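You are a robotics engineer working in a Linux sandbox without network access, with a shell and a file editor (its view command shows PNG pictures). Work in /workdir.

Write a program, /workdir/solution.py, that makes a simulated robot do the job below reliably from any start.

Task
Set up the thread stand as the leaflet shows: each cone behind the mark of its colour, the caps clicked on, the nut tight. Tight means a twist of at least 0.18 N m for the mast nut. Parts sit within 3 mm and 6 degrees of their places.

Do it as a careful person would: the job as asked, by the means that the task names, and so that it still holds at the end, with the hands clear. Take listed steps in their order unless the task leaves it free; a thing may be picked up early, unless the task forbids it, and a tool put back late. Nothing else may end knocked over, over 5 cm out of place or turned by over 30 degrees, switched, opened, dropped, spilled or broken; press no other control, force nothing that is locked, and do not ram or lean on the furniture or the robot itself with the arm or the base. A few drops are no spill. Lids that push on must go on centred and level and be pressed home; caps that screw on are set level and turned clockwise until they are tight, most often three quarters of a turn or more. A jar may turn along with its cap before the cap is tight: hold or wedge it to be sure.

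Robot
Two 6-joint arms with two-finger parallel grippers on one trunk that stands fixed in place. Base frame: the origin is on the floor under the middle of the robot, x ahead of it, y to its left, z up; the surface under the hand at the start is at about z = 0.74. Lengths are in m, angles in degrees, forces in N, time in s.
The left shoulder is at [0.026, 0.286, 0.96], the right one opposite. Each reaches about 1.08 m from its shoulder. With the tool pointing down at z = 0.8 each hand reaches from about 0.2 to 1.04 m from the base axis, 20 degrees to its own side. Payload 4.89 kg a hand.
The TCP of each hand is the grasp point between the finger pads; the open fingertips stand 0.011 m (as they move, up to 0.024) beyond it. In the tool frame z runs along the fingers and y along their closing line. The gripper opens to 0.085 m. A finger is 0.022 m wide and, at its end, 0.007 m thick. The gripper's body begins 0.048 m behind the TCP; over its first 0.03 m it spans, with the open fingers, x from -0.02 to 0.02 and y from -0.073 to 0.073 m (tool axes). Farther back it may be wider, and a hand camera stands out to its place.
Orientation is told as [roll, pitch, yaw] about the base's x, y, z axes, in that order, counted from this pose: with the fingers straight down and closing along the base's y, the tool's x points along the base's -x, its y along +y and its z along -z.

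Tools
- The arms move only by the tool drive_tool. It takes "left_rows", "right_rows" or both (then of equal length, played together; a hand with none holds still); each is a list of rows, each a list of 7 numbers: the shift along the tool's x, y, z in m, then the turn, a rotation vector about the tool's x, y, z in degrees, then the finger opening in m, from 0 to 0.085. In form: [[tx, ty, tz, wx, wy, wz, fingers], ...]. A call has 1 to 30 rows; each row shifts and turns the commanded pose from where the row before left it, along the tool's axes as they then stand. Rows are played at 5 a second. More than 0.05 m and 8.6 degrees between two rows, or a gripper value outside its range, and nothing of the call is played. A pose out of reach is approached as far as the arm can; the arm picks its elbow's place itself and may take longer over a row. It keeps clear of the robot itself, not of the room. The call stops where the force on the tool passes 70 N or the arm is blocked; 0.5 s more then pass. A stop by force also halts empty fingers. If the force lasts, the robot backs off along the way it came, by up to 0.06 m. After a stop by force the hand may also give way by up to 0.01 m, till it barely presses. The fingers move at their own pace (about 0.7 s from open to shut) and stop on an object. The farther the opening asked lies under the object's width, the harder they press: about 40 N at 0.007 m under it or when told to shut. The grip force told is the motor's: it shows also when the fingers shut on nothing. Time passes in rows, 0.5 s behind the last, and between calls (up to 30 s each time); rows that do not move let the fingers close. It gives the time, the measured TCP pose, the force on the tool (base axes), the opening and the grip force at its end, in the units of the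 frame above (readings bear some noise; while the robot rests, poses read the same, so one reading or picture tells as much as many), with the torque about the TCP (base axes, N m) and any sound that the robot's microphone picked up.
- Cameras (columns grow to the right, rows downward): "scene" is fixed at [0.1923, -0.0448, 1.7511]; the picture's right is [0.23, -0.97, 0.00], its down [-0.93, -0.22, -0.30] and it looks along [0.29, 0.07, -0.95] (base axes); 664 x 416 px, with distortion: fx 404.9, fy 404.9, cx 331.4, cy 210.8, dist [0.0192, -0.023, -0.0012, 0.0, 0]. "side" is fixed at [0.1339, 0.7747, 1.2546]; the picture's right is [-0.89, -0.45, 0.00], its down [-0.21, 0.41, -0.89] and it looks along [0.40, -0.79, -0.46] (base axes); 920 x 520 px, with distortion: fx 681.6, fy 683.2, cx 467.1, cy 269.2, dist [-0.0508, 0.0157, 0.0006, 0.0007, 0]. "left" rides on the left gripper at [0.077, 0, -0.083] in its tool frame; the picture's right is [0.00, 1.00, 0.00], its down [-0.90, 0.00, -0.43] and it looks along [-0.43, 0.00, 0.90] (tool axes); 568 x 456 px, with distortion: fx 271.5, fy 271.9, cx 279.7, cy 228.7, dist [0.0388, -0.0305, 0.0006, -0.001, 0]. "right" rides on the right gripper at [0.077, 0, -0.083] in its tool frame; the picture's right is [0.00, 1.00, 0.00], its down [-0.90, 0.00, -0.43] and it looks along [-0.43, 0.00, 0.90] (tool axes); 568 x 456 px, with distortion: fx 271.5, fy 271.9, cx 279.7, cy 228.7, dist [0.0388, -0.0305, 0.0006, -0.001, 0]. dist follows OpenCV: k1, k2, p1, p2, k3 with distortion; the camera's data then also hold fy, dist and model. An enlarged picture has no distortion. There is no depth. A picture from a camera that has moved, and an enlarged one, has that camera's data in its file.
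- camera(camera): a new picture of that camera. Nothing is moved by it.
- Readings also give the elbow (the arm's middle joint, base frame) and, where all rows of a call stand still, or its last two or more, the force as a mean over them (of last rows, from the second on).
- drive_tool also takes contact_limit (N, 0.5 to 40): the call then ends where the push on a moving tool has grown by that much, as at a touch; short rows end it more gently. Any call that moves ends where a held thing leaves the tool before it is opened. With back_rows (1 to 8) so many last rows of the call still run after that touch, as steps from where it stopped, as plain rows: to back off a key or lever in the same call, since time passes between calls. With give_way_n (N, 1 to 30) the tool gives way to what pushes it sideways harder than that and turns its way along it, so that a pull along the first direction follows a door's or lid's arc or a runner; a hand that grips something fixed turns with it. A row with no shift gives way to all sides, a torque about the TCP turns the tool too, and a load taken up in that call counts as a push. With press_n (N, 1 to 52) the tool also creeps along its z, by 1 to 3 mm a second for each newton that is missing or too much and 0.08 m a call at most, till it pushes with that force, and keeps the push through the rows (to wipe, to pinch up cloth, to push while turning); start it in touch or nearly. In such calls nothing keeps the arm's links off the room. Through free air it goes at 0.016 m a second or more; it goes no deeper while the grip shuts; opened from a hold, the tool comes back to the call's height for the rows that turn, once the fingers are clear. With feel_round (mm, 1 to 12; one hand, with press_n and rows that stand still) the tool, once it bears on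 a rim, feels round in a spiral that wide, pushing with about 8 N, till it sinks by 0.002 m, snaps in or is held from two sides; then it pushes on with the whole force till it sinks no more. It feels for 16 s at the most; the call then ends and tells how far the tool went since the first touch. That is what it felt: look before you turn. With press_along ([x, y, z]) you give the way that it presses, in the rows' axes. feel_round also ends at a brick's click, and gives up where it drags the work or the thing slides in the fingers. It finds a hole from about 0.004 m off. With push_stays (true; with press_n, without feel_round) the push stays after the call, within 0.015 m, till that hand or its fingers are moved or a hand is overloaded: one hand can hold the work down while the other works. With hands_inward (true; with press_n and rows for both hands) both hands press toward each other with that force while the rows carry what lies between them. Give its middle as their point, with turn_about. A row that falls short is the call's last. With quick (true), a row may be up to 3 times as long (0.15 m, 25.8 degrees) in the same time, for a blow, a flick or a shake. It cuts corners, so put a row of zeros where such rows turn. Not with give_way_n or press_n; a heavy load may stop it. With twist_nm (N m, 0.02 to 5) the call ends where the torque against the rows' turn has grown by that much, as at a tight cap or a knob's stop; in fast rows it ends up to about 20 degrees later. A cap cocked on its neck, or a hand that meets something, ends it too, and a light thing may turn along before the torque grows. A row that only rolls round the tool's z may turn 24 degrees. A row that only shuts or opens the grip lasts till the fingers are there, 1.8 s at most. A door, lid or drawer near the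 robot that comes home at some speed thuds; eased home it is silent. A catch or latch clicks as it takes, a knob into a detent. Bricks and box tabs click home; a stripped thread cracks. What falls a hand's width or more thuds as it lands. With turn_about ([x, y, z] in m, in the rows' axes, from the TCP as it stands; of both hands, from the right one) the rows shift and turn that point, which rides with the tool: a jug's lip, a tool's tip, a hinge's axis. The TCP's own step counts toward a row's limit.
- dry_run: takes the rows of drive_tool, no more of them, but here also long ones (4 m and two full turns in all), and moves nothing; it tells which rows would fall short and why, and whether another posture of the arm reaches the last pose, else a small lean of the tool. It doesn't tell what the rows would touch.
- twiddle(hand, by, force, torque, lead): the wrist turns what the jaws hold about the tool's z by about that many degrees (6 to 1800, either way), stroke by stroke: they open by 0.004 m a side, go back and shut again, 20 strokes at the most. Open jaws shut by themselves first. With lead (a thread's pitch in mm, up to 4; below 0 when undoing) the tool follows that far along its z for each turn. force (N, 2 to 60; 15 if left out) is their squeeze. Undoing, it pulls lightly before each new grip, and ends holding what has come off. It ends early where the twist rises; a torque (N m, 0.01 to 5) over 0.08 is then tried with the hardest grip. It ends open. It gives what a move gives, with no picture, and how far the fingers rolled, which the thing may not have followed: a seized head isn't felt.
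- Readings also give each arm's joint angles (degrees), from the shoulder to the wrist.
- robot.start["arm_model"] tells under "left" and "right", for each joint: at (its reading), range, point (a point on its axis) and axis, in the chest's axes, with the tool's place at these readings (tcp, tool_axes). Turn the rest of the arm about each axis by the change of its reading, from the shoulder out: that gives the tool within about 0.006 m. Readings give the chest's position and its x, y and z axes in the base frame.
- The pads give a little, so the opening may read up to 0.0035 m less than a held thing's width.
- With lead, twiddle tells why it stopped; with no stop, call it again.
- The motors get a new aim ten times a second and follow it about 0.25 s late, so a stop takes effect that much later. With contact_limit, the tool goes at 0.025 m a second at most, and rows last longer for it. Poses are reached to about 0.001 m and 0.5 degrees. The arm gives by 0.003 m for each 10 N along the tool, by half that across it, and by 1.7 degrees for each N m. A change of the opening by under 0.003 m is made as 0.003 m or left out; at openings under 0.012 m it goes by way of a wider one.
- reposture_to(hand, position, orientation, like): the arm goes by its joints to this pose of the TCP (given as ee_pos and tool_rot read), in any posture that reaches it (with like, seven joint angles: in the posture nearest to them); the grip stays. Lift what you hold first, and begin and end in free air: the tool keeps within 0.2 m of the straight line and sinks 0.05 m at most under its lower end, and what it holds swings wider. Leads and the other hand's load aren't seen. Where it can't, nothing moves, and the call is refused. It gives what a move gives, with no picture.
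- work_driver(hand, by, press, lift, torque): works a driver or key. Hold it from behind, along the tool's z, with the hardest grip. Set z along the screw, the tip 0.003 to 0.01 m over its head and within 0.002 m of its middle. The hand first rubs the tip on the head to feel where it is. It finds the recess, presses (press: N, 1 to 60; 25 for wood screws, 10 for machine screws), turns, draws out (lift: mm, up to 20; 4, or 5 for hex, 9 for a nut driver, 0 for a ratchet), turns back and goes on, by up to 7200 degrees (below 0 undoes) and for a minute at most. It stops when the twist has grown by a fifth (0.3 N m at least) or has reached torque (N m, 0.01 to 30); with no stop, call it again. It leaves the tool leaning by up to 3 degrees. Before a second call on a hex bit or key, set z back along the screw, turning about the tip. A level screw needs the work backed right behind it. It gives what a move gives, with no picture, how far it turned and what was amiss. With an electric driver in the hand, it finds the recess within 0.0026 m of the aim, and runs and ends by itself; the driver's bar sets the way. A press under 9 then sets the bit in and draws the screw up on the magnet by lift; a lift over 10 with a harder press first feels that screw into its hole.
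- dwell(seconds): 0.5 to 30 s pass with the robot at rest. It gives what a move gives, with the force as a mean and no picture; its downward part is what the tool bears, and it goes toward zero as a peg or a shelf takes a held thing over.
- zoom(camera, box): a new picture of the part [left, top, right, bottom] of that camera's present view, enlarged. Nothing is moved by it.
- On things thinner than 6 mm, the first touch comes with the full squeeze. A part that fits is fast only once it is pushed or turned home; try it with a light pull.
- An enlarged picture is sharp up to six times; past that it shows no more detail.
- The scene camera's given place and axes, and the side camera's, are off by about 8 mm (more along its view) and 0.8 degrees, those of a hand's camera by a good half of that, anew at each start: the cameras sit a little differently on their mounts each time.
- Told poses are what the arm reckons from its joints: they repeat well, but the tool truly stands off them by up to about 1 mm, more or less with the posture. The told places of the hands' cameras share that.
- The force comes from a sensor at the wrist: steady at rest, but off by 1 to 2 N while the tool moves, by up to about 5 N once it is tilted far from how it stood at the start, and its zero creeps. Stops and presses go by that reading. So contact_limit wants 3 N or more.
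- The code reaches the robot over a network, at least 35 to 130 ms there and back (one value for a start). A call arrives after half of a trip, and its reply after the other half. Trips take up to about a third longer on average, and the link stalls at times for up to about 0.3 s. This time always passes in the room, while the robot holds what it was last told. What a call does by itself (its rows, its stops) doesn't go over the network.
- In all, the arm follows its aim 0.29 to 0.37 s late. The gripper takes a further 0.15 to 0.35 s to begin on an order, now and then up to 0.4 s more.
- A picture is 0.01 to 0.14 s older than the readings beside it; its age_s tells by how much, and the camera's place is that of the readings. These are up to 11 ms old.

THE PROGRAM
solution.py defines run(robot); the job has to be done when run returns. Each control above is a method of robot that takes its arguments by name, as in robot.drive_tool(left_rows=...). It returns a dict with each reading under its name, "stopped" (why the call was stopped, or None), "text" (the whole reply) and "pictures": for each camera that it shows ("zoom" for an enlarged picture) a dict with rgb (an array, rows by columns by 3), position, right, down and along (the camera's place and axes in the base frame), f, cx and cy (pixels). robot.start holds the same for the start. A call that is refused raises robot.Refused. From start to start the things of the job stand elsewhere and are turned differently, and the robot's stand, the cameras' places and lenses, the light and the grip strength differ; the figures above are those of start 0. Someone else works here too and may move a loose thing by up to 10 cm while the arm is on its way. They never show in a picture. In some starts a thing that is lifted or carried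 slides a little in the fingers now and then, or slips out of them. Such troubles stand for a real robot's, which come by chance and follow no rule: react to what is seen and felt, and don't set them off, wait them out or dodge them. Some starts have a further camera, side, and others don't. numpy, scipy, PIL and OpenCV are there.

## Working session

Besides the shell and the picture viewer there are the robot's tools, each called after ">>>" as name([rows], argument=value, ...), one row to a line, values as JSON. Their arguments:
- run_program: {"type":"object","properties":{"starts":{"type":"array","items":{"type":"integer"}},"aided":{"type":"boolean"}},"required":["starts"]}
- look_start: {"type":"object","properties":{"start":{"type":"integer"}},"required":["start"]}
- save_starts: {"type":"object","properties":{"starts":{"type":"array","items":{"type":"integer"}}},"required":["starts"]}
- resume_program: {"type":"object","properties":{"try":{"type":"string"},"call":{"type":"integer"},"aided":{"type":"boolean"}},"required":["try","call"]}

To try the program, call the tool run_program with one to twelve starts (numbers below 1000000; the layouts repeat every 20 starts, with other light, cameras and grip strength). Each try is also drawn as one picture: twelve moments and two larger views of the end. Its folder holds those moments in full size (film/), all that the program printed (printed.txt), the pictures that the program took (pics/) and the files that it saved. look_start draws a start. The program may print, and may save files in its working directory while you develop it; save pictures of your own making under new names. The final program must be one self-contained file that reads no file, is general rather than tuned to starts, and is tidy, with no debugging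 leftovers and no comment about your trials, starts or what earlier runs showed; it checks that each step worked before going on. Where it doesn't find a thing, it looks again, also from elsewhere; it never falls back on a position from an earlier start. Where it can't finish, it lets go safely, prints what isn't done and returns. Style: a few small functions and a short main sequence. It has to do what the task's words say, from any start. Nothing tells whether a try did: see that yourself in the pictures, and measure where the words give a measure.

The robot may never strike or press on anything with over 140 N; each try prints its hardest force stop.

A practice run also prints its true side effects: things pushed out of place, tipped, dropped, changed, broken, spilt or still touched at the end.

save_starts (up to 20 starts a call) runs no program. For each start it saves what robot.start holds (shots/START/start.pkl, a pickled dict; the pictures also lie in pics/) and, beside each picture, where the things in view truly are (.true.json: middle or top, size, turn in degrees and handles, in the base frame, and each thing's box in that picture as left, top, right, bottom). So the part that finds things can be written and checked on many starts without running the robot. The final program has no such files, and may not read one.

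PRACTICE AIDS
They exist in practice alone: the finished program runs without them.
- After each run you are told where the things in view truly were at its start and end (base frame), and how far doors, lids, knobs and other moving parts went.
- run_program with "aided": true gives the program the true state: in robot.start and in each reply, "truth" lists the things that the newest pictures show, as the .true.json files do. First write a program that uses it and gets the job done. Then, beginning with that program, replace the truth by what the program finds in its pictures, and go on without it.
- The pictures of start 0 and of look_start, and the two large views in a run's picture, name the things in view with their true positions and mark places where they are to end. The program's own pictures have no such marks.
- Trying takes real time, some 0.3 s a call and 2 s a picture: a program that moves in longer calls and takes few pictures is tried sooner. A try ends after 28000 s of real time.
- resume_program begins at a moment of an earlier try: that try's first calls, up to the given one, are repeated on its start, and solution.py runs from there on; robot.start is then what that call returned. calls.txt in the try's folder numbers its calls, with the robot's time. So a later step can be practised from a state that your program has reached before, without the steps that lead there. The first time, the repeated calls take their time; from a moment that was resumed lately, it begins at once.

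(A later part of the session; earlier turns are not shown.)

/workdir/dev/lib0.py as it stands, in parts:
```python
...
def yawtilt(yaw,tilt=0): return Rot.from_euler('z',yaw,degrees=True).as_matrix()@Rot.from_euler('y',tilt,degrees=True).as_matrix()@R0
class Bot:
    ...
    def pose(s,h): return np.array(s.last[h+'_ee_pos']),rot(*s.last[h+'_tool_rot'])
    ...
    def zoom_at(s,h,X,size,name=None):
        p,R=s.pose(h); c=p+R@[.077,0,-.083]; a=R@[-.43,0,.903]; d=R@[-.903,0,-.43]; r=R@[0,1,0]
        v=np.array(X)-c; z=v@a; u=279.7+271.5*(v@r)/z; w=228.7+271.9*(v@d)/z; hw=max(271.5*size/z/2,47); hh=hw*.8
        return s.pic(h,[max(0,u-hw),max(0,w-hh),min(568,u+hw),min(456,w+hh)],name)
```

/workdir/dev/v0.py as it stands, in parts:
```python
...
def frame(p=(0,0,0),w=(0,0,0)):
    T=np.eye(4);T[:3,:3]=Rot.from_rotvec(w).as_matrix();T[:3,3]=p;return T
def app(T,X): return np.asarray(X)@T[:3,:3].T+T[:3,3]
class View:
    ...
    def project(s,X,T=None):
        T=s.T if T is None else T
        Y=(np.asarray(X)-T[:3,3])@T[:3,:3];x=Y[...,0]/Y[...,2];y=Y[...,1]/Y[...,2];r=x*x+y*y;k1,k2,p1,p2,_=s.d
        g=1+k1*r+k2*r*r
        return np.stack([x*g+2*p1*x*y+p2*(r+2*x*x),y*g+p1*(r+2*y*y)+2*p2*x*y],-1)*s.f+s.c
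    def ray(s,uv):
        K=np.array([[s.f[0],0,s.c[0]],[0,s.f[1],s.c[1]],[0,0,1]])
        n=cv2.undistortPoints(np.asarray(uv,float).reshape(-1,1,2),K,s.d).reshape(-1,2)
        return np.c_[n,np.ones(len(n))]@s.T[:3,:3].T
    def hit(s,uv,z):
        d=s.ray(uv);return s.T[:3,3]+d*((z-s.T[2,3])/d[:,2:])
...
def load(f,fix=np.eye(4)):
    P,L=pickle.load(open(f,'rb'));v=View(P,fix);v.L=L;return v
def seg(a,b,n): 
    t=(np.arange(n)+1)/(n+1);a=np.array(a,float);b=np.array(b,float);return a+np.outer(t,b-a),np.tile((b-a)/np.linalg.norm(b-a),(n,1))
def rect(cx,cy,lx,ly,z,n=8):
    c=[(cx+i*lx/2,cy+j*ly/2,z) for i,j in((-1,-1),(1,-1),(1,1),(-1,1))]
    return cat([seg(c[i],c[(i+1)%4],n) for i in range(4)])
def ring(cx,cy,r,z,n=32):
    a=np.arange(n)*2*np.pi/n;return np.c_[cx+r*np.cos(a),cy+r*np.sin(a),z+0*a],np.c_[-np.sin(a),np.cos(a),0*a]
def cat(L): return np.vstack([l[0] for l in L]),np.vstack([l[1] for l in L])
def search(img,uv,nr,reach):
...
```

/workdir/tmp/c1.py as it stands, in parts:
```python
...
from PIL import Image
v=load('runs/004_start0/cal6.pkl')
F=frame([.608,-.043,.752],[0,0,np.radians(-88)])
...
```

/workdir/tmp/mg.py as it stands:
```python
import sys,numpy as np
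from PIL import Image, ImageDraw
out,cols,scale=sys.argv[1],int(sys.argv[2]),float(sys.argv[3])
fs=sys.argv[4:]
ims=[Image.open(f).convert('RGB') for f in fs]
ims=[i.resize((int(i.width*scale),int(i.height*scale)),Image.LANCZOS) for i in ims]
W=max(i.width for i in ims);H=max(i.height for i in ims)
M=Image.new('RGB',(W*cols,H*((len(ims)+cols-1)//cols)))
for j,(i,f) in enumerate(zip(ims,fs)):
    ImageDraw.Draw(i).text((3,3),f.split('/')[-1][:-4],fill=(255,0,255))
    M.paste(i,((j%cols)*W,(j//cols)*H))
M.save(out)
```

View /workdir/tmp/a.png

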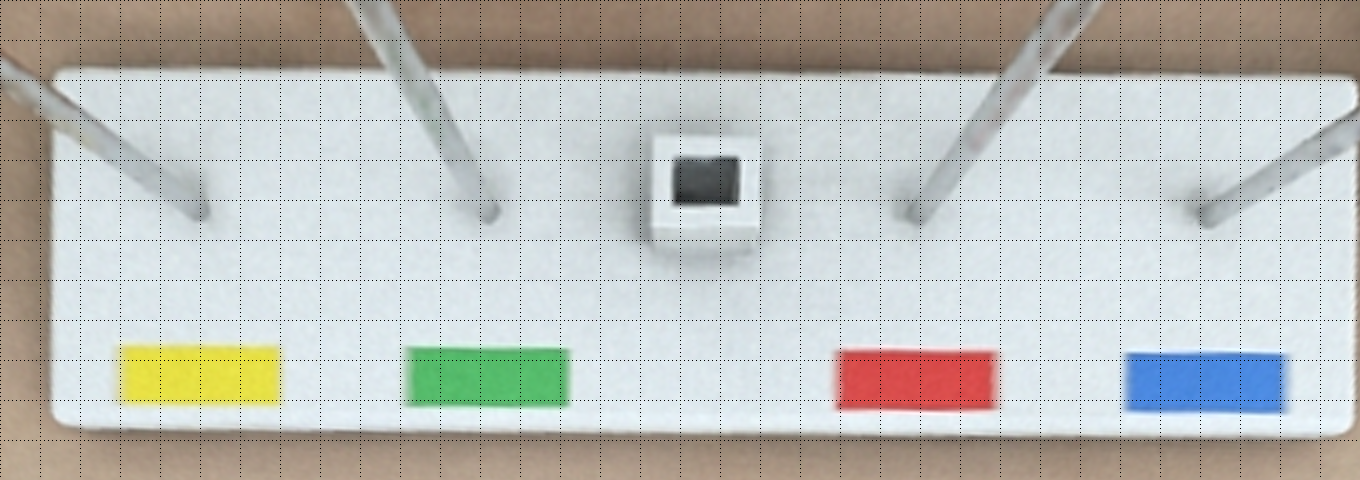

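```bash
cd /workdir; cat > tmp/c2.py <<'EOF'
import sys;sys.path.insert(0,'dev')
from v0 import *
from PIL import Image
D='runs/004_start0/'
W=[load(D+f'cal{i}.pkl') for i in range(9)];Z=[load(D+f'calz{i}.pkl') for i in range(9)]
V=W+Z
for v in V: v.img=cv2.GaussianBlur(v.rgb.astype(np.float32),(0,0),.8)
names='bx by bz yaw tx ty tz rx ry rz m1 m2 my ml mw p1 p2 py ph pr sh so1 so2 si1 si2 wcx wcy wf zcx zcy zf'.split()
x0=np.array([.608,-.043,.752,np.radians(-88),0,0,0,0,0,0,.053,.124,-.032,.04,.014,.053,.124,.01,.11,.003,.02,.0225,.0185,.0146,.0106,0,0,0,0,0,0])
def model(x,stage):
    d=dict(zip(names,x));L=[rect(s*d[m],d['my'],d['ml'],d['mw'],0) for s in(-1,1) for m in('m1','m2')]
    return L,d
def pts(x,v,stage):
    L,d=model(x,stage)
    F=frame(x[:3],[0,0,x[3]]);T=v.T0@frame(x[4:7],x[7:10])
    if stage>0:
        L+=[rect(0,d['py'],d['si1'],d['si2'],d['sh'],4)]
        c=app(np.linalg.inv(F),T[:3,3])
        for s in(-1,1):
            for m in('p1','p2'):
                q=np.array([s*d[m],d['py']]);u=c[:2]-q;u/=np.linalg.norm(u);n=np.array([-u[1],u[0]])
                for k in(-1,1): L.append(seg([*(q+k*d['pr']*n),.01],[*(q+k*d['pr']*n),.1],8))
                if stage>1 and v in Z:
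                    L.append(ring(*q,.0021,d['ph'],12))
    P,Tn=cat(L)
    z=v in Z
    pr=lambda X:(v.project(app(F,X),T)-v.c)*(1+d['zf' if z else 'wf'])+v.c+([d['zcx'],d['zcy']] if z else [d['wcx'],d['wcy']])
    uv=pr(P);t=pr(P+1e-4*Tn)-uv;t/=np.linalg.norm(t,axis=1)[:,None]
    return uv,np.c_[-t[:,1],t[:,0]]
def go(x,free,views,reaches,stage):
    idx=[names.index(f) for f in free]
    for reach in reaches:
        C=[]
        for v in views:
            uv,nr=pts(x,v,stage);off,ok=search(v.img,uv,nr,reach*(2 if v in Z else 1));C.append((uv+nr*off[:,None],nr,ok))
        def res(y,sp=False):
            xx=x.copy();xx[idx]=y
            R=[(((pts(xx,v,stage)[0]-c[0])*c[1]).sum(1))[c[2]]/(2 if v in Z else 1) for v,c in zip(views,C)]
            return R if sp else np.concatenate(R)
        r=least_squares(res,x[idx],loss='cauchy',f_scale=max(.3,reach/6),x_scale='jac',max_nfev=15);x=x.copy();x[idx]=r.x
    print(np.round([np.median(abs(a)) for a in res(r.x,True)],2))
    print({n:round(float(x[i]*(1000 if n not in('wcx','wcy','zcx','zcy') else 1)),2) for n,i in zip(free,idx)})
    return x
x=go(x0,'bx by yaw tx ty rx ry rz'.split(),W,[10,8,6,4],0)
x=go(x,'bx by bz yaw tx ty tz rx ry rz m1 m2 ml mw'.split(),W,[4,3,2],0)
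x=go(x,'bx by bz yaw tx ty tz rx ry rz m1 m2 ml mw p1 p2 py sh si1 si2 pr'.split(),V,[4,3,2],1)
x=go(x,'bx by bz yaw tx ty tz rx ry rz m1 m2 ml mw p1 p2 py sh si1 si2 pr ph wcx wcy wf zf zcx zcy'.split(),V,[3,2,2],2)
pickle.dump(x,open('tmp/x0.pkl','wb'))
ims=[]
for v in Z[:6]:
    im=v.rgb.copy()
    for u in pts(x,v,2)[0]: cv2.circle(im,tuple(int(a*16) for a in u),16,(255,0,255),-1,cv2.LINE_AA,4)
    ims.append(im)
Image.fromarray(np.vstack([np.hstack(ims[:3]),np.hstack(ims[3:])])).save('tmp/a.png')
EOF
python3 tmp/c2.py
```

```text
[0.32 0.41 0.53 0.45 0.37 0.54 0.54 0.53 0.54]
{'bx': 606.25, 'by': -42.71, 'yaw': -1514.11, 'tx': 3.89, 'ty': 1.4, 'rx': 3.54, 'ry': 11.47, 'rz': -26.94}
[0.08 0.07 0.07 0.09 0.07 0.11 0.1  0.1  0.1 ]
{'bx': 607.3, 'by': -43.06, 'bz': 755.15, 'yaw': -1533.89, 'tx': 4.65, 'ty': 1.69, 'tz': 5.27, 'rx': 3.63, 'ry': 5.3, 'rz': -8.13, 'm1': 51.82, 'm2': 121.65, 'ml': 38.54, 'mw': 14.29}
[0.18 0.15 0.16 0.15 0.18 0.24 0.16 0.12 0.19 0.17 0.25 0.25 0.2  0.17
 0.12 0.12 0.24 0.14]
{'bx': 607.33, 'by': -42.99, 'bz': 755.15, 'yaw': -1542.77, 'tx': 4.66, 'ty': 1.64, 'tz': 5.73, 'rx': 4.02, 'ry': 3.57, 'rz': 0.32, 'm1': 51.82, 'm2': 121.69, 'ml': 39.22, 'mw': 14.42, 'p1': 52.14, 'p2': 121.97, 'py': 7.98, 'sh': 21.2, 'si1': 14.62, 'si2': 10.63, 'pr': 2.96}
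[0.21 0.16 0.17 0.17 0.11 0.16 0.15 0.11 0.14 0.12 0.19 0.09 0.08 0.21
 0.14 0.11 0.13 0.18]
{'bx': 607.51, 'by': -43.0, 'bz': 755.23, 'yaw': -1542.71, 'tx': 4.42, 'ty': 1.41, 'tz': 6.87, 'rx': 3.89, 'ry': 2.87, 'rz': 0.6, 'm1': 51.69, 'm2': 121.2, 'ml': 39.23, 'mw': 14.36, 'p1': 51.79, 'p2': 121.31, 'py': 7.76, 'sh': 21.13, 'si1': 14.55, 'si2': 10.52, 'pr': 2.96, 'ph': 107.1, 'wcx': -0.57, 'wcy': -0.24, 'wf': -0.83, 'zf': 1.41, 'zcx': -0.84, 'zcy': 0.46}
```

```bash
cd /workdir; cat > tmp/c3.py <<'EOF'
import sys;sys.path.insert(0,'dev')
from v0 import *
D='runs/004_start0/'
for i in range(9):
    w=load(D+f'cal{i}.pkl');z=load(D+f'calz{i}.pkl')
    H,W=z.rgb.shape[:2]
    uv=np.stack(np.meshgrid(np.arange(W),np.arange(H)),-1).reshape(-1,2)
    X=z.T[:3,3]+z.ray(uv);m=w.project(X).reshape(H,W,2).astype(np.float32)
    a=cv2.remap(w.rgb,m[...,0],m[...,1],cv2.INTER_CUBIC)
    g=lambda im,s:cv2.GaussianBlur(im.astype(np.float32).mean(2),(0,0),s)
    M=np.eye(2,3,dtype=np.float32)
    cc,M=cv2.findTransformECC(g(z.rgb,2),g(a,1.5),M,cv2.MOTION_AFFINE,(3,100,1e-6))
    c=M@[W/2,H/2,1]-[W/2,H/2]
    k=z.f[0]/w.f[0]
    print(i,round(cc,4),'k',round(k,2),'shift zoom px',c.round(2),'expected if +.5 conv',round(-.5*k+.5,2),M[:,:2].round(4).ravel(),np.abs(w.T-z.T).max().round(5))
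EOF
python3 tmp/c3.py
```

```text
0 0.9903 k 3.1 shift zoom px [-1.33 -0.9 ] expected if +.5 conv -1.05 [ 1.0003e+00 -1.0000e-03 -5.0000e-04  1.0034e+00] 0.0012
1 0.9909 k 2.73 shift zoom px [-0.65 -0.48] expected if +.5 conv -0.87 [ 1.0024e+00  4.0000e-04 -3.0000e-04  1.0014e+00] 0.00078
2 0.9891 k 2.9 shift zoom px [-0.15 -0.92] expected if +.5 conv -0.95 [1.0011e+00 2.0000e-04 1.5000e-03 1.0030e+00] 0.00059
3 0.9877 k 4.64 shift zoom px [-1.16 -1.1 ] expected if +.5 conv -1.82 [ 1.002  -0.0012 -0.0024  1.0001] 0.00118
4 0.991 k 3.48 shift zoom px [-1.1  -0.76] expected if +.5 conv -1.24 [1.0026 0.0012 0.0015 0.9976] 0.00026
5 0.9887 k 3.79 shift zoom px [-1.38 -0.92] expected if +.5 conv -1.4 [ 1.0000e+00 -2.0000e-04 -4.0000e-04  1.0034e+00] 0.0009
6 0.9924 k 2.45 shift zoom px [-0.38 -0.68] expected if +.5 conv -0.73 [ 9.9940e-01 -3.0000e-04 -7.0000e-04  1.0024e+00] 0.00017
7 0.9919 k 2.5 shift zoom px [-0.61 -0.57] expected if +.5 conv -0.75 [1.0015e+00 0.0000e+00 9.0000e-04 9.9940e-01] 0.00089
8 0.9653 k 2.18 shift zoom px [-0.11 11.65] expected if +.5 conv -0.59 [ 1.0015 -0.0035  0.0135  0.9143] 0.00116
```

```bash
cd /workdir; cat > dev/e3.py <<'EOF'
def run(robot):
    b=Bot(robot); h='right'
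    b.go('left',[.45,.5,1.1])
    T={'cap':([.52,-.212,.75],.045,[(0,0,.16),(-60,-25,.15),(60,20,.16)]),
       'nut':([.715,-.305,.745],.04,[(60,10,.17),(110,-15,.17),(0,25,.17)]),
       'cushion':([.42,-.277,.745],.075,[(0,0,.12),(-90,-25,.12),(90,20,.12)]),
       'holder':([.432,-.094,.758],.06,[(0,0,.12),(-90,-30,.12),(90,20,.12)]),
       'cone':([.631,.182,.785],.13,[(0,0,.14),(30,-35,.12),(90,20,.14)]),
       'foot':([.659,-.25,.81],.14,[(0,0,.11),(30,-35,.1),(-90,-10,.11)]),
       'rod':([.663,-.31,.82],.14,[(0,0,.1),(-30,-35,.1),(90,-25,.1)]),
       'bar':([.71,-.068,.745],.3,[(0,10,.2),(90,0,.2),(0,25,.17)]),
       'socket':([.615,-.043,.77],.05,[(0,0,.14),(0,-30,.14),(90,10,.14)]),}
    for name,(X,size,vs) in T.items():
        for k,(yaw,tilt,dz) in enumerate(vs):
            R=yawtilt(yaw,tilt);X=np.array(X)
            a=R@[-.35,0,.94]; c=X-a*(dz+.083*np.cos(np.radians(tilt))-.077*np.sin(np.radians(-tilt)))/abs(a[2]); p=c-R@[.077,0,-.083]
            q=b.pose(h)[0];q[2]=.98
            b.go(h,q);b.go(h,[p[0],p[1],.98],R)
            b.go(h,p,R); b.last=robot.dwell(seconds=1)
            b.zoom_at(h,X,size,f'{name}{k}')
EOF
cat dev/lib0.py dev/e3.py > solution.py
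```

```text
(no output)
```

>>> run_program(starts=[0])

```text
start 0: the program ran to its end; ended at 195 s after 136 calls; force stops 0; side effects: none; picture: runs/005_start0/film.png
truly, at the start (base frame, m): thread stand base middle [0.608, -0.043, 0.801], turned -88.0 degrees; cone cushion middle [0.439, 0.239, 0.744], turned -77.0 degrees; cone holder middle [0.432, -0.094, 0.758], turned 77.0 degrees; thread cone middle [0.718, 0.184, 0.782], turned 179.0 degrees; cone cushion middle [0.42, -0.277, 0.744], turned -156.0 degrees; cone holder middle [0.65, 0.431, 0.758], turned -27.0 degrees; thread cone middle [0.631, 0.182, 0.782], turned -88.0 degrees; cone cushion middle [0.506, 0.142, 0.744], turned 145.0 degrees; cone holder middle [0.549, 0.336, 0.758], turned -59.0 degrees; thread cone middle [0.839, 0.259, 0.782], turned -104.0 degrees; cone cushion middle [0.49, 0.055, 0.744], turned 93.0 degrees; cone holder middle [0.54, 0.241, 0.758], turned 50.0 degrees; thread cone middle [0.636, 0.28, 0.782], turned -71.0 degrees; mast foot middle [0.659, -0.25, 0.795], turned -86.0 degrees; mast rod middle [0.663, -0.31, 0.802], turned -86.0 degrees; thread guide bar middle [0.71, -0.068, 0.745], turned 99.0 degrees
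truly, at the end (base frame, m): thread stand base middle [0.608, -0.043, 0.801], turned -88.0 degrees; cone cushion middle [0.439, 0.239, 0.744], turned -77.0 degrees; cone holder middle [0.432, -0.094, 0.758], turned 77.0 degrees; thread cone middle [0.718, 0.184, 0.782], turned 179.0 degrees; cone cushion middle [0.42, -0.277, 0.744], turned -156.0 degrees; cone holder middle [0.65, 0.431, 0.758], turned -27.0 degrees; thread cone middle [0.631, 0.182, 0.782], turned -88.0 degrees; cone cushion middle [0.506, 0.142, 0.744], turned 145.0 degrees; cone holder middle [0.549, 0.336, 0.758], turned -59.0 degrees; thread cone middle [0.839, 0.259, 0.782], turned -104.0 degrees; cone cushion middle [0.49, 0.055, 0.744], turned 93.0 degrees; cone holder middle [0.54, 0.241, 0.758], turned 50.0 degrees; thread cone middle [0.636, 0.28, 0.782], turned -71.0 degrees; mast foot middle [0.659, -0.25, 0.795], turned -86.0 degrees; mast rod middle [0.663, -0.31, 0.802], turned -86.0 degrees; thread guide bar middle [0.71, -0.068, 0.745], turned 99.0 degrees
 F [-0.1, 0.0, 0.1] T [0.01, -0.01, -0.01] gap 0.0851 0.0 stop None []
go [ 0.71   -0.0964  0.945 ] 0.5s t 166.8 [0.7102, -0.0964, 0.9451] [-0.2, -0.1, 90.3] F [-0.7, -0.4, 0.2] T [0.06, -0.11, 0.01] gap 0.0851 0.1 stop None []
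pic bar1 0.8s ['stopped', 'text', '2.11 times; it has an f, cx and cy of its own']
go [ 0.7101 -0.0964  0.98  ] 0.5s t 169.6 [0.7101, -0.0966, 0.9801] [-0.2, -0.1, 90.2] F [0.1, -0.2, -0.1] T [0.04, 0.01, -0.02] gap 0.0851 0.0 stop None []
go [ 0.7669 -0.068   0.98  ] 1.4s t 172.8 [0.7602, -0.0712, 0.9791] [1.6, 22.8, 7.8] F [-1.4, 0.0, -0.2] T [0.03, -0.17, 0.01] gap 0.0851 0.1 stop None []
go [ 0.7669 -0.068   0.915 ] 0.9s t 174.1 [0.7669, -0.0676, 0.9151] [-0.1, 25.0, 0.1] F [-1.6, 0.3, -0.4] T [0.0, -0.2, 0.03] gap 0.0851 0.1 stop None []
pic bar2 0.9s ['stopped', 'text', '1.95 times; it has an f, cx and cy of its own']
go [ 0.767  -0.0676  0.98  ] 0.6s t 177.2 [0.7653, -0.0678, 0.9466] [0.0, 24.8, 0.1] F [-1.4, 0.2, -0.5] T [0.0, -0.15, 0.02] gap 0.0851 0.0 stop None []
go [ 0.609 -0.043  0.98 ] 0.9s t 179.1 [0.609, -0.0439, 0.981] [0.0, -0.1, 0.1] F [-0.3, -0.2, 0.2] T [0.02, -0.05, -0.01] gap 0.0851 0.0 stop None []
go [ 0.609 -0.043  0.91 ] 0.6s t 180.2 [0.609, -0.042, 0.9095] [0.0, 0.1, 0.1] F [-0.4, -0.4, 0.6] T [0.06, -0.07, 0.01] gap 0.0851 0.0 stop None []
pic socket0 0.8s ['stopped', 'text', '6.05 times; it has an f, cx and cy of its own']
go [ 0.6088 -0.042   0.98  ] 0.7s t 183.3 [0.6085, -0.0422, 0.9801] [0.0, 0.0, 0.1] F [-0.2, -0.1, 0.0] T [0.0, -0.03, -0.01] gap 0.0851 0.0 stop None []
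go [ 0.5134 -0.043   0.98  ] 0.7s t 184.8 [0.5141, -0.0432, 0.9808] [0.4, -29.9, -0.3] F [1.1, -0.7, 0.2] T [0.05, 0.13, 0.05] gap 0.0851 0.0 stop None []
go [ 0.5134 -0.043   0.91  ] 0.6s t 186.0 [0.5127, -0.0434, 0.9096] [-0.3, -29.9, 0.0] F [1.3, -0.9, 0.5] T [0.07, 0.18, 0.07] gap 0.0851 0.0 stop None []
pic socket1 1.1s ['stopped', 'text', '6.05 times; it has an f, cx and cy of its own']
go [ 0.5127 -0.0433  0.98  ] 0.7s t 189.1 [0.5125, -0.0431, 0.9797] [-0.3, -29.9, 0.0] F [0.9, -1.1, 0.2] T [0.11, 0.1, 0.06] gap 0.0851 0.0 stop None []
go [ 0.615  -0.0248  0.98  ] 1.5s t 192.5 [0.6151, -0.0244, 0.9797] [0.0, 10.1, 89.9] F [0.2, -0.3, 0.4] T [0.02, 0.01, -0.02] gap 0.0851 0.0 stop None []
go [ 0.615  -0.0248  0.91  ] 0.8s t 193.7 [0.6158, -0.025, 0.9106] [-0.1, 10.2, 89.9] F [0.3, -0.4, 0.2] T [0.05, 0.04, -0.03] gap 0.0851 0.1 stop None []
pic socket2 0.8s ['stopped', 'text', '6.05 times; it has an f, cx and cy of its own']
```

```bash
cd /workdir/runs/005_start0; sed -n '118,124p' calls.txt | cut -c1-300; python3 - <<'EOF'
import pickle
P,L=pickle.load(open('bar2.pkl','rb'));print(L['text'])
EOF
python3 ../../tmp/mg.py ../../tmp/a.png 3 0.8 cap?.png nut?.png cone?.png foot1.png rod1.png rod2.png
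```

```text
118 172.8 s drive_tool
119 174.1 s drive_tool
120 175.7 s dwell
121 175.8 s zoom
122 177.2 s drive_tool
123 179.1 s drive_tool
124 180.2 s drive_tool
time: 175.7
left_ee_pos: [0.4496, 0.4999, 1.1]
left_tool_rot: [0.0, -0.1, 0.0]
left_force: [-0.4, 0.3, -0.3]
left_mean force: [-0.3, 0.45, -0.27]
left_ft_torque: [-0.04, -0.05, 0.0]
left_finger_gap: 0.0851
left_grip_force: 0.0
left_joint angles: [-31.3, -16.0, 0.0, 109.9, 94.0, 89.9, -31.3]
left_elbow: [-0.0359, 0.3529, 1.3692]
right_ee_pos: [0.767, -0.0676, 0.9151]
right_tool_rot: [0.0, 25.0, 0.1]
right_force: [-1.7, 0.3, -0.5]
right_mean force: [-1.72, 0.18, -0.34]
right_ft_torque: [-0.02, -0.2, 0.03]
right_finger_gap: 0.0851
right_grip_force: 0.1
right_joint angles: [14.8, 67.6, 0.0, 14.5, 57.9, 83.9, 13.4]
right_elbow: [0.438, -0.3129, 1.1222]
chest position: [-0.0001, -0.0001, 0.9599]
chest axes: [[1.0, 0.0, 0.0], [0.0, 1.0, 0.0], [0.0, 0.0, 1.0]]
```

View /workdir/tmp/a.png

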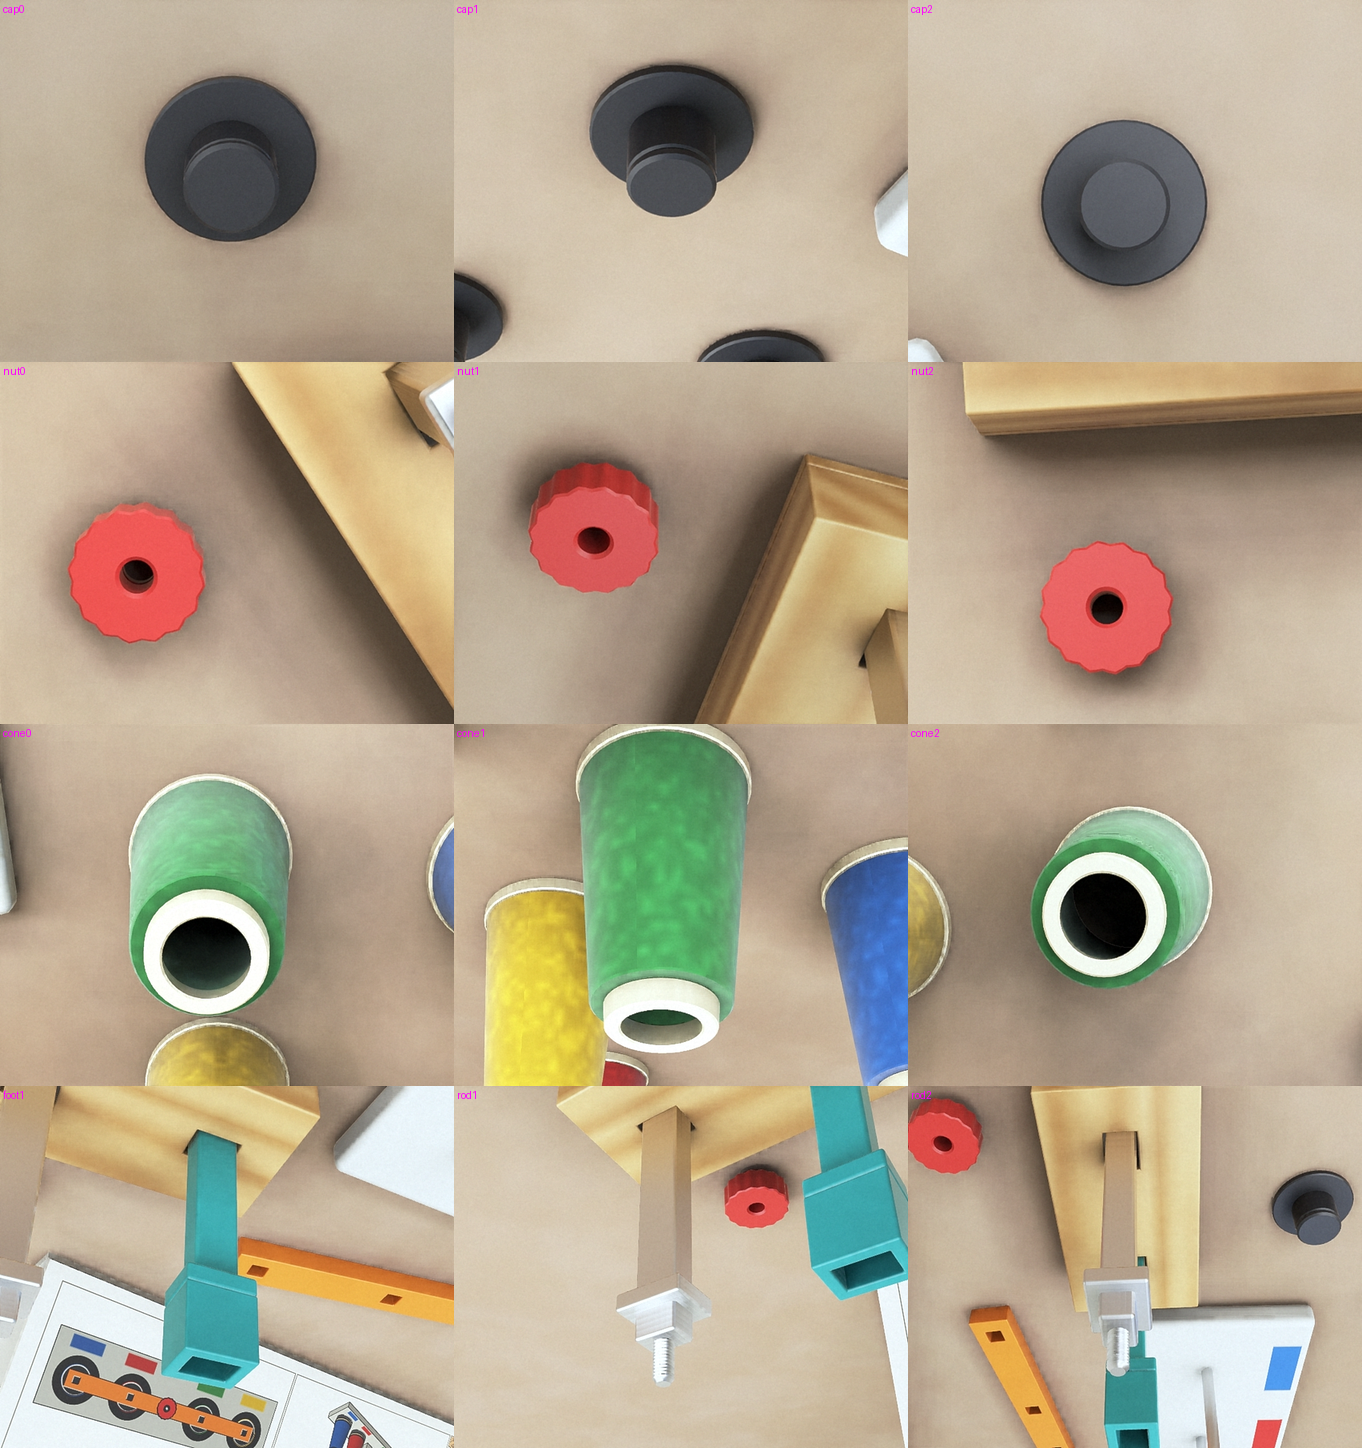

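```bash
cd /workdir; cat > dev/a_geom.py <<'EOF'
import itertools
from collections import namedtuple

import cv2
import numpy as np
from scipy.optimize import least_squares
from scipy.spatial.transform import Rotation

MM = 0.001
UP = np.array([0.0, 0.0, 1.0])


# ---------------------------------------------------------------- frames

def frame(position=(0, 0, 0), turn=(0, 0, 0)):
    """4x4 pose from a position and a rotation vector in degrees."""
    pose = np.eye(4)
    pose[:3, :3] = Rotation.from_rotvec(turn, degrees=True).as_matrix()
    pose[:3, 3] = position
    return pose


def inv(pose):
    return np.linalg.inv(pose)


def carry(pose, points):
    return np.asarray(points, float) @ pose[:3, :3].T + pose[:3, 3]


def unit(vectors):
    return vectors / np.maximum(np.linalg.norm(vectors, axis=-1, keepdims=True), 1e-12)


def turn_of(pose):
    return Rotation.from_matrix(pose[:3, :3]).as_rotvec(degrees=True)


def heading(pose):
    return np.degrees(np.arctan2(pose[1, 0], pose[0, 0]))


def tilt(pose):
    return np.degrees(np.arccos(np.clip(pose[2, 2], -1, 1)))


def wrap(angle, period=360):
    return (angle + period / 2) % period - period / 2


def apart(a, b):
    """Level distance of two poses."""
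    return np.linalg.norm(a[:2, 3] - b[:2, 3])


def shifted(pose, shift):
    return frame(shift) @ pose


def raised(pose, height):
    return shifted(pose, UP * height)


def turned(pose, turn):
    """The pose turned on the spot, about base axes."""
    return shifted(frame(turn=turn) @ shifted(pose, -pose[:3, 3]), pose[:3, 3])


# ---------------------------------------------------------------- shapes (given in mm, kept in m)

def circle(x, y, radius, z, count=36):
    """Points of a level circle, with their tangents."""
    a = np.arange(count) * 2 * np.pi / count
    return np.c_[x + radius * np.cos(a), y + radius * np.sin(a), z + 0 * a, -np.sin(a), np.cos(a), 0 * a]


def line(a, b):
    """Points of a straight edge, with their tangents."""
    a, b = np.array(a, float), np.array(b, float)
    count = int(np.clip(np.linalg.norm(b - a) / (2 * MM), 3, 14))
    steps = np.arange(1, count + 1) / (count + 1)
    return np.c_[a + np.outer(steps, b - a), np.tile(unit(b - a), (count, 1))]


class Round:
    """An upright cylinder or cone frustum."""

    def __init__(self, low_radius, top_radius, low, top, x=0, y=0):
        self.r0, self.r1, self.z0, self.z1, self.x, self.y = MM * np.array([low_radius, top_radius, low, top, x, y])

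    def corners(self):
        return self.rims()[:, :3]

    def rims(self):
        ends = {(self.r0, self.z0), (self.r1, self.z1)}
        return np.vstack([circle(self.x, self.y, r, z, int(np.clip(r / MM * 4, 16, 48))) for r, z in ends])

    def edges(self, eye):
        if self.z1 - self.z0 < 4 * MM:
            return self.rims()
        slope = (self.r1 - self.r0) / (self.z1 - self.z0)
        dx, dy = eye[0] - self.x, eye[1] - self.y
        cos = (self.r0 + slope * (eye[2] - self.z0)) / max(np.hypot(dx, dy), 1e-9)
        flanks = np.arctan2(dy, dx) + np.arccos(cos) * np.array([-1, 1]) if abs(cos) < 1 else []
        return np.vstack([self.rims()] + [line(*[(self.x + r * np.cos(a), self.y + r * np.sin(a), z)
                                                 for r, z in ((self.r0, self.z0), (self.r1, self.z1))]) for a in flanks])

    def distance(self, p):
        radius = np.interp(p[..., 2], [self.z0, self.z1], [self.r0, self.r1])
        return outside(np.hypot(p[..., 0] - self.x, p[..., 1] - self.y) - radius,
                       np.maximum(self.z0 - p[..., 2], p[..., 2] - self.z1))


class Box:
    """An upright box; with no height, a rectangle."""

    def __init__(self, length, width, low, top, x=0, y=0):
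        self.middle = MM * np.array([x, y, (low + top) / 2])
        self.half = MM * np.array([length, width, top - low]) / 2

    def corners(self):
        return self.middle + self.half * np.array(list(itertools.product((-1, 1), repeat=3)))

    def edges(self, eye):
        c = self.corners()
        pairs = {(i, i | bit) for i in range(8) for bit in (1, 2, 4) if not i & bit}
        return np.vstack([line(c[i], c[j]) for i, j in sorted(pairs) if self.half[2] > 0 or not (i | j) & 1])

    def distance(self, p):
        return outside(*np.moveaxis(np.abs(p - self.middle) - self.half, -1, 0))


def outside(*overshoots):
    """Signed distance from how far a point lies beyond each pair of faces."""
    beyond = np.array(overshoots)
    return np.linalg.norm(np.maximum(beyond, 0), axis=0) + np.minimum(beyond.max(axis=0), 0)


def ring(radius, z, x=0, y=0):
    return Round(radius, radius, z, z, x, y)


def distance(solids, pose, points):
    local = carry(inv(pose), points)
    return np.min([solid.distance(local) for solid in solids], axis=0)


def hidden(points, eye, solids, pose):
    """Which points the solids hide from the eye."""
    steps = np.r_[0.6, 1.2, 2, 3, 4.5, np.arange(6, 40, 3), np.arange(40, 140, 5)] * MM
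    sight = points[:, None] + unit(eye - points)[:, None] * steps[:, None]
    return (distance(solids, pose, sight) < -0.15 * MM).any(axis=1)
EOF
cat > tmp/dims.py <<'EOF'
import sys;sys.path.insert(0,'dev')
from a_geom import *
import v0,pickle
from PIL import Image
fix=v0.frame([.00466,.00164,.0057],[.004,.0036,.0003])
def load(f):
    v=v0.load(f,fix);v.c=v.c-.5;return v
def uvn(v,F,E):
    P=carry(F,E[:,:3]);uv=v.project(P);t=unit(v.project(P+1e-4*E[:,3:]@F[:3,:3].T)-uv);return uv,np.c_[-t[:,1],t[:,0]]
def fit(name,build,dims,free,pos,yaw=None,reaches=(12,8,5,3,2,2)):
    V=[load(f'runs/005_start0/{name}{i}.pkl') for i in range(3)]
    keys=list(dims);x=np.array(list(dims.values())+[0]*6+[0.]);n=len(keys)
    def M(x): return build(**dict(zip(keys,x[:n])))
    def pose(x,i): return frame(np.array(pos)+MM*np.r_[x[n]+(x[n+2*i] if i else 0),x[n+1]+(x[n+2*i+1] if i else 0),0],[0,0,(yaw or 0)+x[-1]])
    for it,reach in enumerate(reaches):
        idx=[n,n+1]+([n+6] if yaw is not None else [])+([keys.index(k) for k in free]+[n+2,n+3,n+4,n+5] if it>=2 else [])
        C=[]
        for i,v in enumerate(V):
            S,L=M(x);F=pose(x,i);eye=carry(inv(F),v.T[:3,3]);Es=[s.edges(eye) for s in S+L];E=np.vstack(Es)
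            uv,nr=uvn(v,F,E);off,ok=v0.search(cv2.GaussianBlur(v.rgb.astype(np.float32),(0,0),max(.8,reach/6)),uv,nr,reach)
            ok&=~hidden(E[:,:3],eye,S,np.eye(4));C.append((uv+nr*off[:,None],nr,ok,eye,[len(e) for e in Es]))
        def res(y):
            xx=x.copy();xx[idx]=y;S,L=M(xx);R=[]
            for i,(v,c) in enumerate(zip(V,C)):
                Es=[s.edges(c[3]) for s in S+L]
                E=np.vstack([e if len(e)==k else e[np.linspace(0,len(e)-1,k).round().astype(int)] for e,k in zip(Es,c[4])])
                R.append(((v.project(carry(pose(xx,i),E[:,:3]))-c[0])*c[1]).sum(1)[c[2]])
            return np.r_[np.concatenate(R),xx[n+2:n+6]*2,(xx[:n]-list(dims.values()))*.3]
        r=least_squares(res,x[idx],loss='cauchy',f_scale=max(.5,reach/4),max_nfev=15,diff_step=1e-4);x[idx]=r.x
    print(name,{k:round(float(a),2) for k,a in zip(keys,x) if k in free},pose(x,0)[:2,3].round(4),round(heading(pose(x,0)),1),x[n+2:n+6].round(2),'med',np.median(abs(res(r.x))).round(2))
    ims=[]
    for i,v in enumerate(V):
        S,L=M(x);F=pose(x,i);eye=carry(inv(F),v.T[:3,3]);E=np.vstack([s.edges(eye) for s in S+L]);E=E[~hidden(E[:,:3],eye,S,np.eye(4))]
        im=v.rgb.copy()
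        for u in uvn(v,F,E)[0]: cv2.circle(im,tuple(int(a*16) for a in u),16,(255,0,255),-1,cv2.LINE_AA,4)
        ims.append(im[:455,:568])
    Image.fromarray(np.hstack(ims)).save(f'tmp/d_{name}.png')
def where(name,uv,z): return [*load(f'runs/005_start0/{name}.pkl').hit([uv],z)[0][:2],.7405]
# the circle sampling must not change its count while dimensions vary
import a_geom
a_geom.Round.rims=lambda s:np.vstack([circle(s.x,s.y,r,z,32) for r,z in ([(s.r0,s.z0)] if s.z0==s.z1 else [(s.r0,s.z0),(s.r1,s.z1)])])
def line(a,b):
    a,b=np.array(a,float),np.array(b,float);st=np.arange(1,9)/9;return np.c_[a+np.outer(st,b-a),np.tile(unit(b-a),(8,1))]
a_geom.line=line
Z=.7405
J={
'cap':lambda:fit('cap',lambda R,t,r,h,c:([Round(R,R,0,t),Round(r,r,t,h-c),Round(r,r-c,h-c,h)],[]),dict(R=16,t=2,r=8,h=17,c=.8),'R t r h'.split(),where('cap2',(270,253),.742)),
'nut':lambda:fit('nut',lambda R,h,r:([Round(R,R,0,h)],[ring(r,h)]),dict(R=11.7,h=11,r=3.5),'R h r'.split(),where('nut2',(249,307),.751)),
'cushion':lambda:fit('cushion',lambda R,h,c,r,r2:([Round(R,R,0,h-c),Round(R,R-c,h-c,h)],[ring(r,h)]),dict(R=27,h=9,c=.6,r=4.7,r2=3.5),'R h c r'.split(),[.420,-.277,Z]),
'holder':lambda:fit('holder',lambda R,R2,t,r1,r2,h,r:([Round(R,R2,0,t),Round(r1,r2,t,h)],[ring(r,h)]),dict(R=17.7,R2=15.5,t=22,r1=13.5,r2=13.5,h=36,r=3.5),'R R2 t r1 r2 h r'.split(),[.432,-.094,Z]),
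'cone':lambda:fit('cone',lambda R,t,r1,r2,t2,r3,h,r:([Round(R,R,0,t),Round(r1,r2,t,t2),Round(r3,r3,t2,h)],[ring(r,h)]),dict(R=26.3,t=4,r1=25.5,r2=18,t2=78,r3=14,h=85,r=10),'R t r1 r2 t2 r3 h r'.split(),[.631,.182,Z]),
'foot':lambda:fit('foot',lambda a,b,t,A,B,h,i,j,L,W,H,o:([Box(a,b,0,t),Box(A,B,t,h),Box(L,W,-4,H,o)],[Box(i,j,h,h)]),dict(a=14,b=10,t=76,A=22.4,B=18.4,h=102,i=14.6,j=10.6,L=100,W=46,H=20,o=30),'a b t A B h i j L W H o'.split(),[.659,-.25,Z+.004],-86),
'rod':lambda:fit('rod',lambda a,b,t,A,B,t2,a2,b2,t3,r,h:([Box(a,b,10,t),Box(A,B,t,t2),Box(a2,b2,t2,t3),Round(r,r,t3,h)],[]),dict(a=14,b=10,t=88,A=22,B=18,t2=93,a2=14,b2=10,t3=102,r=2.8,h=115.5),'a b t A B t2 a2 b2 t3 r h'.split(),[.663,-.31,Z+.004],-86),
'bar':lambda:fit('bar',lambda L,W,h,i,j,s,m1,m2:([Box(L,W,0,h)],[Box(i,j,h,h)]+[Box(s,s,h,h,k) for k in(-m2,-m1,m1,m2)]),dict(L=268,W=20,h=10,i=15,j=11,s=8,m1=52,m2=122),'L W h i j s m1 m2'.split(),[.71,-.068,Z],99,(5,4,3,3,2)),
'socket':lambda:fit('socket',lambda A,B,h,i,j:([Box(A,B,14,h)],[Box(i,j,h,h)]),dict(A=22.6,B=18.6,h=35,i=14.6,j=10.6),'A B h i j'.split(),[.6153,-.0428,Z],-88.4),
}
for k in sys.argv[1:] or J: J[k]()
EOF
python3 tmp/dims.py; python3 tmp/mg.py tmp/a.png 1 0.75 tmp/d_cap.png tmp/d_holder.png tmp/d_foot.png tmp/d_rod.png
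```

```text
cap {'R': 17.08, 't': 1.8, 'r': 8.29, 'h': 16.5} [ 0.5191 -0.2056] 0.0 [ 0.52 -1.01  0.09  0.03] med 0.31
nut {'R': 12.9, 'h': 9.73, 'r': 3.38} [ 0.7285 -0.3047] 0.0 [-1.66  1.44 -0.25 -0.97] med 0.23
cushion {'R': 27.03, 'h': 8.62, 'c': 0.52, 'r': 4.58} [ 0.4199 -0.2766] 0.0 [-0.05 -0.68 -0.77  0.01] med 0.17
holder {'R': 17.64, 'R2': 15.44, 't': 22.02, 'r1': 13.02, 'r2': 13.05, 'h': 35.0, 'r': 3.35} [ 0.4319 -0.0938] 0.0 [-0.2  -1.07 -0.72 -0.75] med 0.37
cone {'R': 26.46, 't': 5.03, 'r1': 26.44, 'r2': 18.52, 't2': 78.11, 'r3': 15.14, 'h': 84.47, 'r': 10.49} [0.6305 0.1826] 0.0 [ 0.48  0.37 -0.57 -0.16] med 0.24
foot {'a': 13.32, 'b': 9.72, 't': 74.79, 'A': 21.83, 'B': 17.79, 'h': 101.85, 'i': 14.74, 'j': 10.6, 'L': 99.84, 'W': 47.52, 'H': 20.32, 'o': 30.42} [ 0.6584 -0.2498] -86.6 [ 0.01  0.17  0.26 -0.38] med 0.26
rod {'a': 13.95, 'b': 9.47, 't': 88.52, 'A': 21.82, 'B': 17.56, 't2': 93.29, 'a2': 13.91, 'b2': 9.13, 't3': 101.98, 'r': 2.92, 'h': 114.42} [ 0.6622 -0.3092] -86.5 [ 0.35 -0.55 -0.74  0.07] med 0.41
bar {'L': 267.28, 'W': 19.72, 'h': 9.97, 'i': 14.82, 'j': 10.93, 's': 8.1, 'm1': 51.96, 'm2': 121.85} [ 0.7091 -0.0679] 99.2 [-0.97  0.39  0.01 -0.03] med 0.11
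socket {'A': 23.76, 'B': 19.95, 'h': 35.07, 'i': 14.73, 'j': 10.64} [ 0.6161 -0.0424] -88.4 [ 0.3  -0.02 -1.21  0.24] med 0.28
```

View /workdir/tmp/a.png

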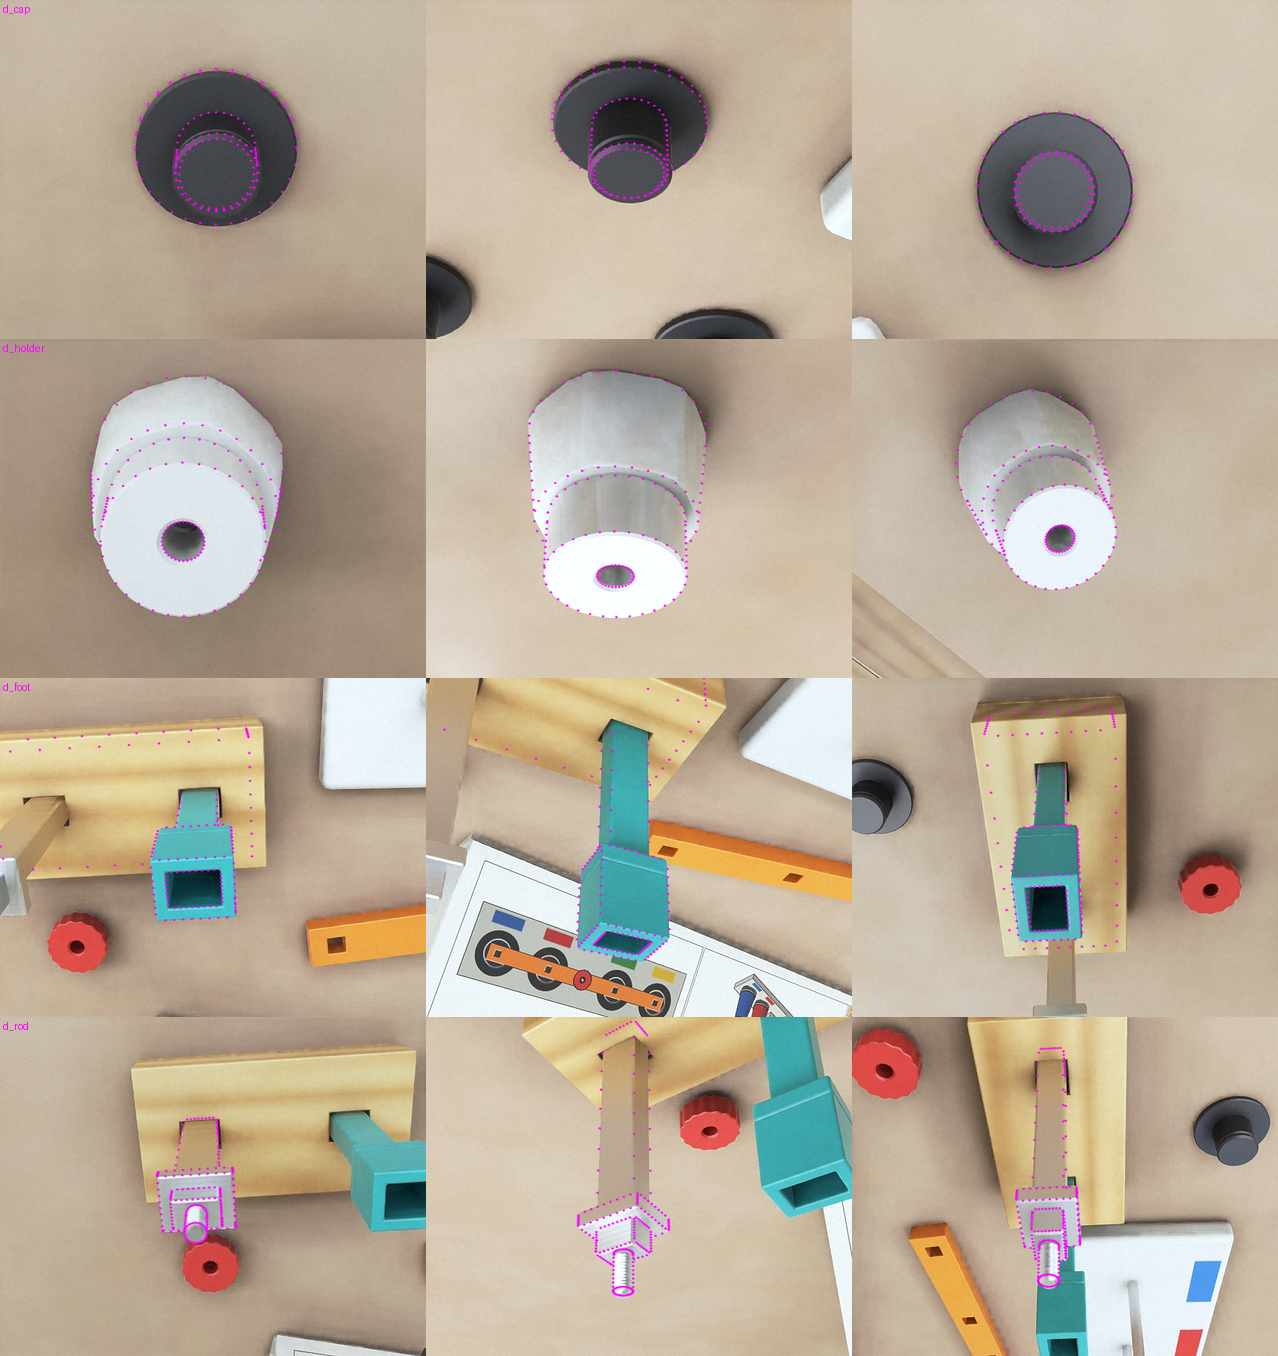

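```bash
cd /workdir; sed -i 's/dict(R=16,t=2,r=8,h=17,c=.8)/dict(R=17,t=2.5,r=8.5,h=19.5,c=.8)/; s/dict(R=11.7,h=11,r=3.5)/dict(R=12.8,h=12,r=3.5)/; s/L=100,W=46,H=20,o=30/L=110,W=56,H=22,o=30/' tmp/dims.py; python3 tmp/dims.py cap nut foot;python3 tmp/mg.py tmp/a.png 1 0.7 tmp/d_cap.png tmp/d_nut.png tmp/d_foot.png
cat > tmp/leaf.py <<'EOF'
import sys;sys.path.insert(0,'dev')
import v0,pickle,numpy as np,cv2
from PIL import Image
np.set_printoptions(precision=3,suppress=True)
fix=v0.frame([.00466,.00164,.0057],[.004,.0036,.0003])
v=v0.load('runs/003_start0/leaf.pkl',fix)
a,b=v.hit([(104/.9,142/.9),(359/.9,181/.9)],.741);print(a,b,np.linalg.norm(a-b))
s=v0.load('runs/002_start0/x.pkl') if 0 else None
S=pickle.load(open('shots/0/start.pkl','rb'));sc=v0.View(S['pictures']['side'])
P={'position': np.array([0.1339, 0.7747, 1.2546]), 'right': [-0.892, -0.452,  0.   ], 'down': [-0.207 ,  0.4084, -0.889 ], 'along': [ 0.4018, -0.793 , -0.4579], 'f': 1450.8, 'cx': 853.4, 'cy': 430.0,'rgb':None}
z=v0.View(P);c,d,e=z.hit([(355,495),(745,315),(204,424)],.741);print(c,d,e,np.linalg.norm(c-d),np.linalg.norm(c-e))
u=(d-c)/np.linalg.norm(d-c);r=z.ray([(160,93)])[0];t=((c-z.T[:3,3])@u)/(r@u);q=z.T[:3,3]+t*r;print(q,q-c,np.linalg.norm(q-c),np.linalg.norm((q-c)[:2]))
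EOF
python3 tmp/leaf.py
```

```text
cap {'R': 17.04, 't': 1.94, 'r': 8.21, 'h': 18.34} [ 0.5195 -0.2055] 0.0 [ 0.16 -0.8  -0.38 -0.04] med 0.11
nut {'R': 12.99, 'h': 12.39, 'r': 3.35} [ 0.7281 -0.3051] 0.0 [-0.88 -0.01  0.26 -0.56] med 0.13
foot {'a': 13.38, 'b': 9.72, 't': 74.33, 'A': 21.89, 'B': 17.83, 'h': 101.5, 'i': 14.85, 'j': 10.64, 'L': 109.68, 'W': 55.76, 'H': 19.4, 'o': 29.9} [ 0.6585 -0.2498] -86.4 [ 0.38  0.46  0.1  -0.69] med 0.21
[ 0.774 -0.274  0.741] [0.845 0.143 0.741] 0.4233351721774394
[0.855 0.136 0.741] [ 0.777 -0.275  0.741] [1.041 0.105 0.741] 0.417683212243504 0.1880225315707666
[1.005 0.107 1.005] [ 0.15  -0.029  0.264] 0.3045883030990956 0.15242064570822791
```

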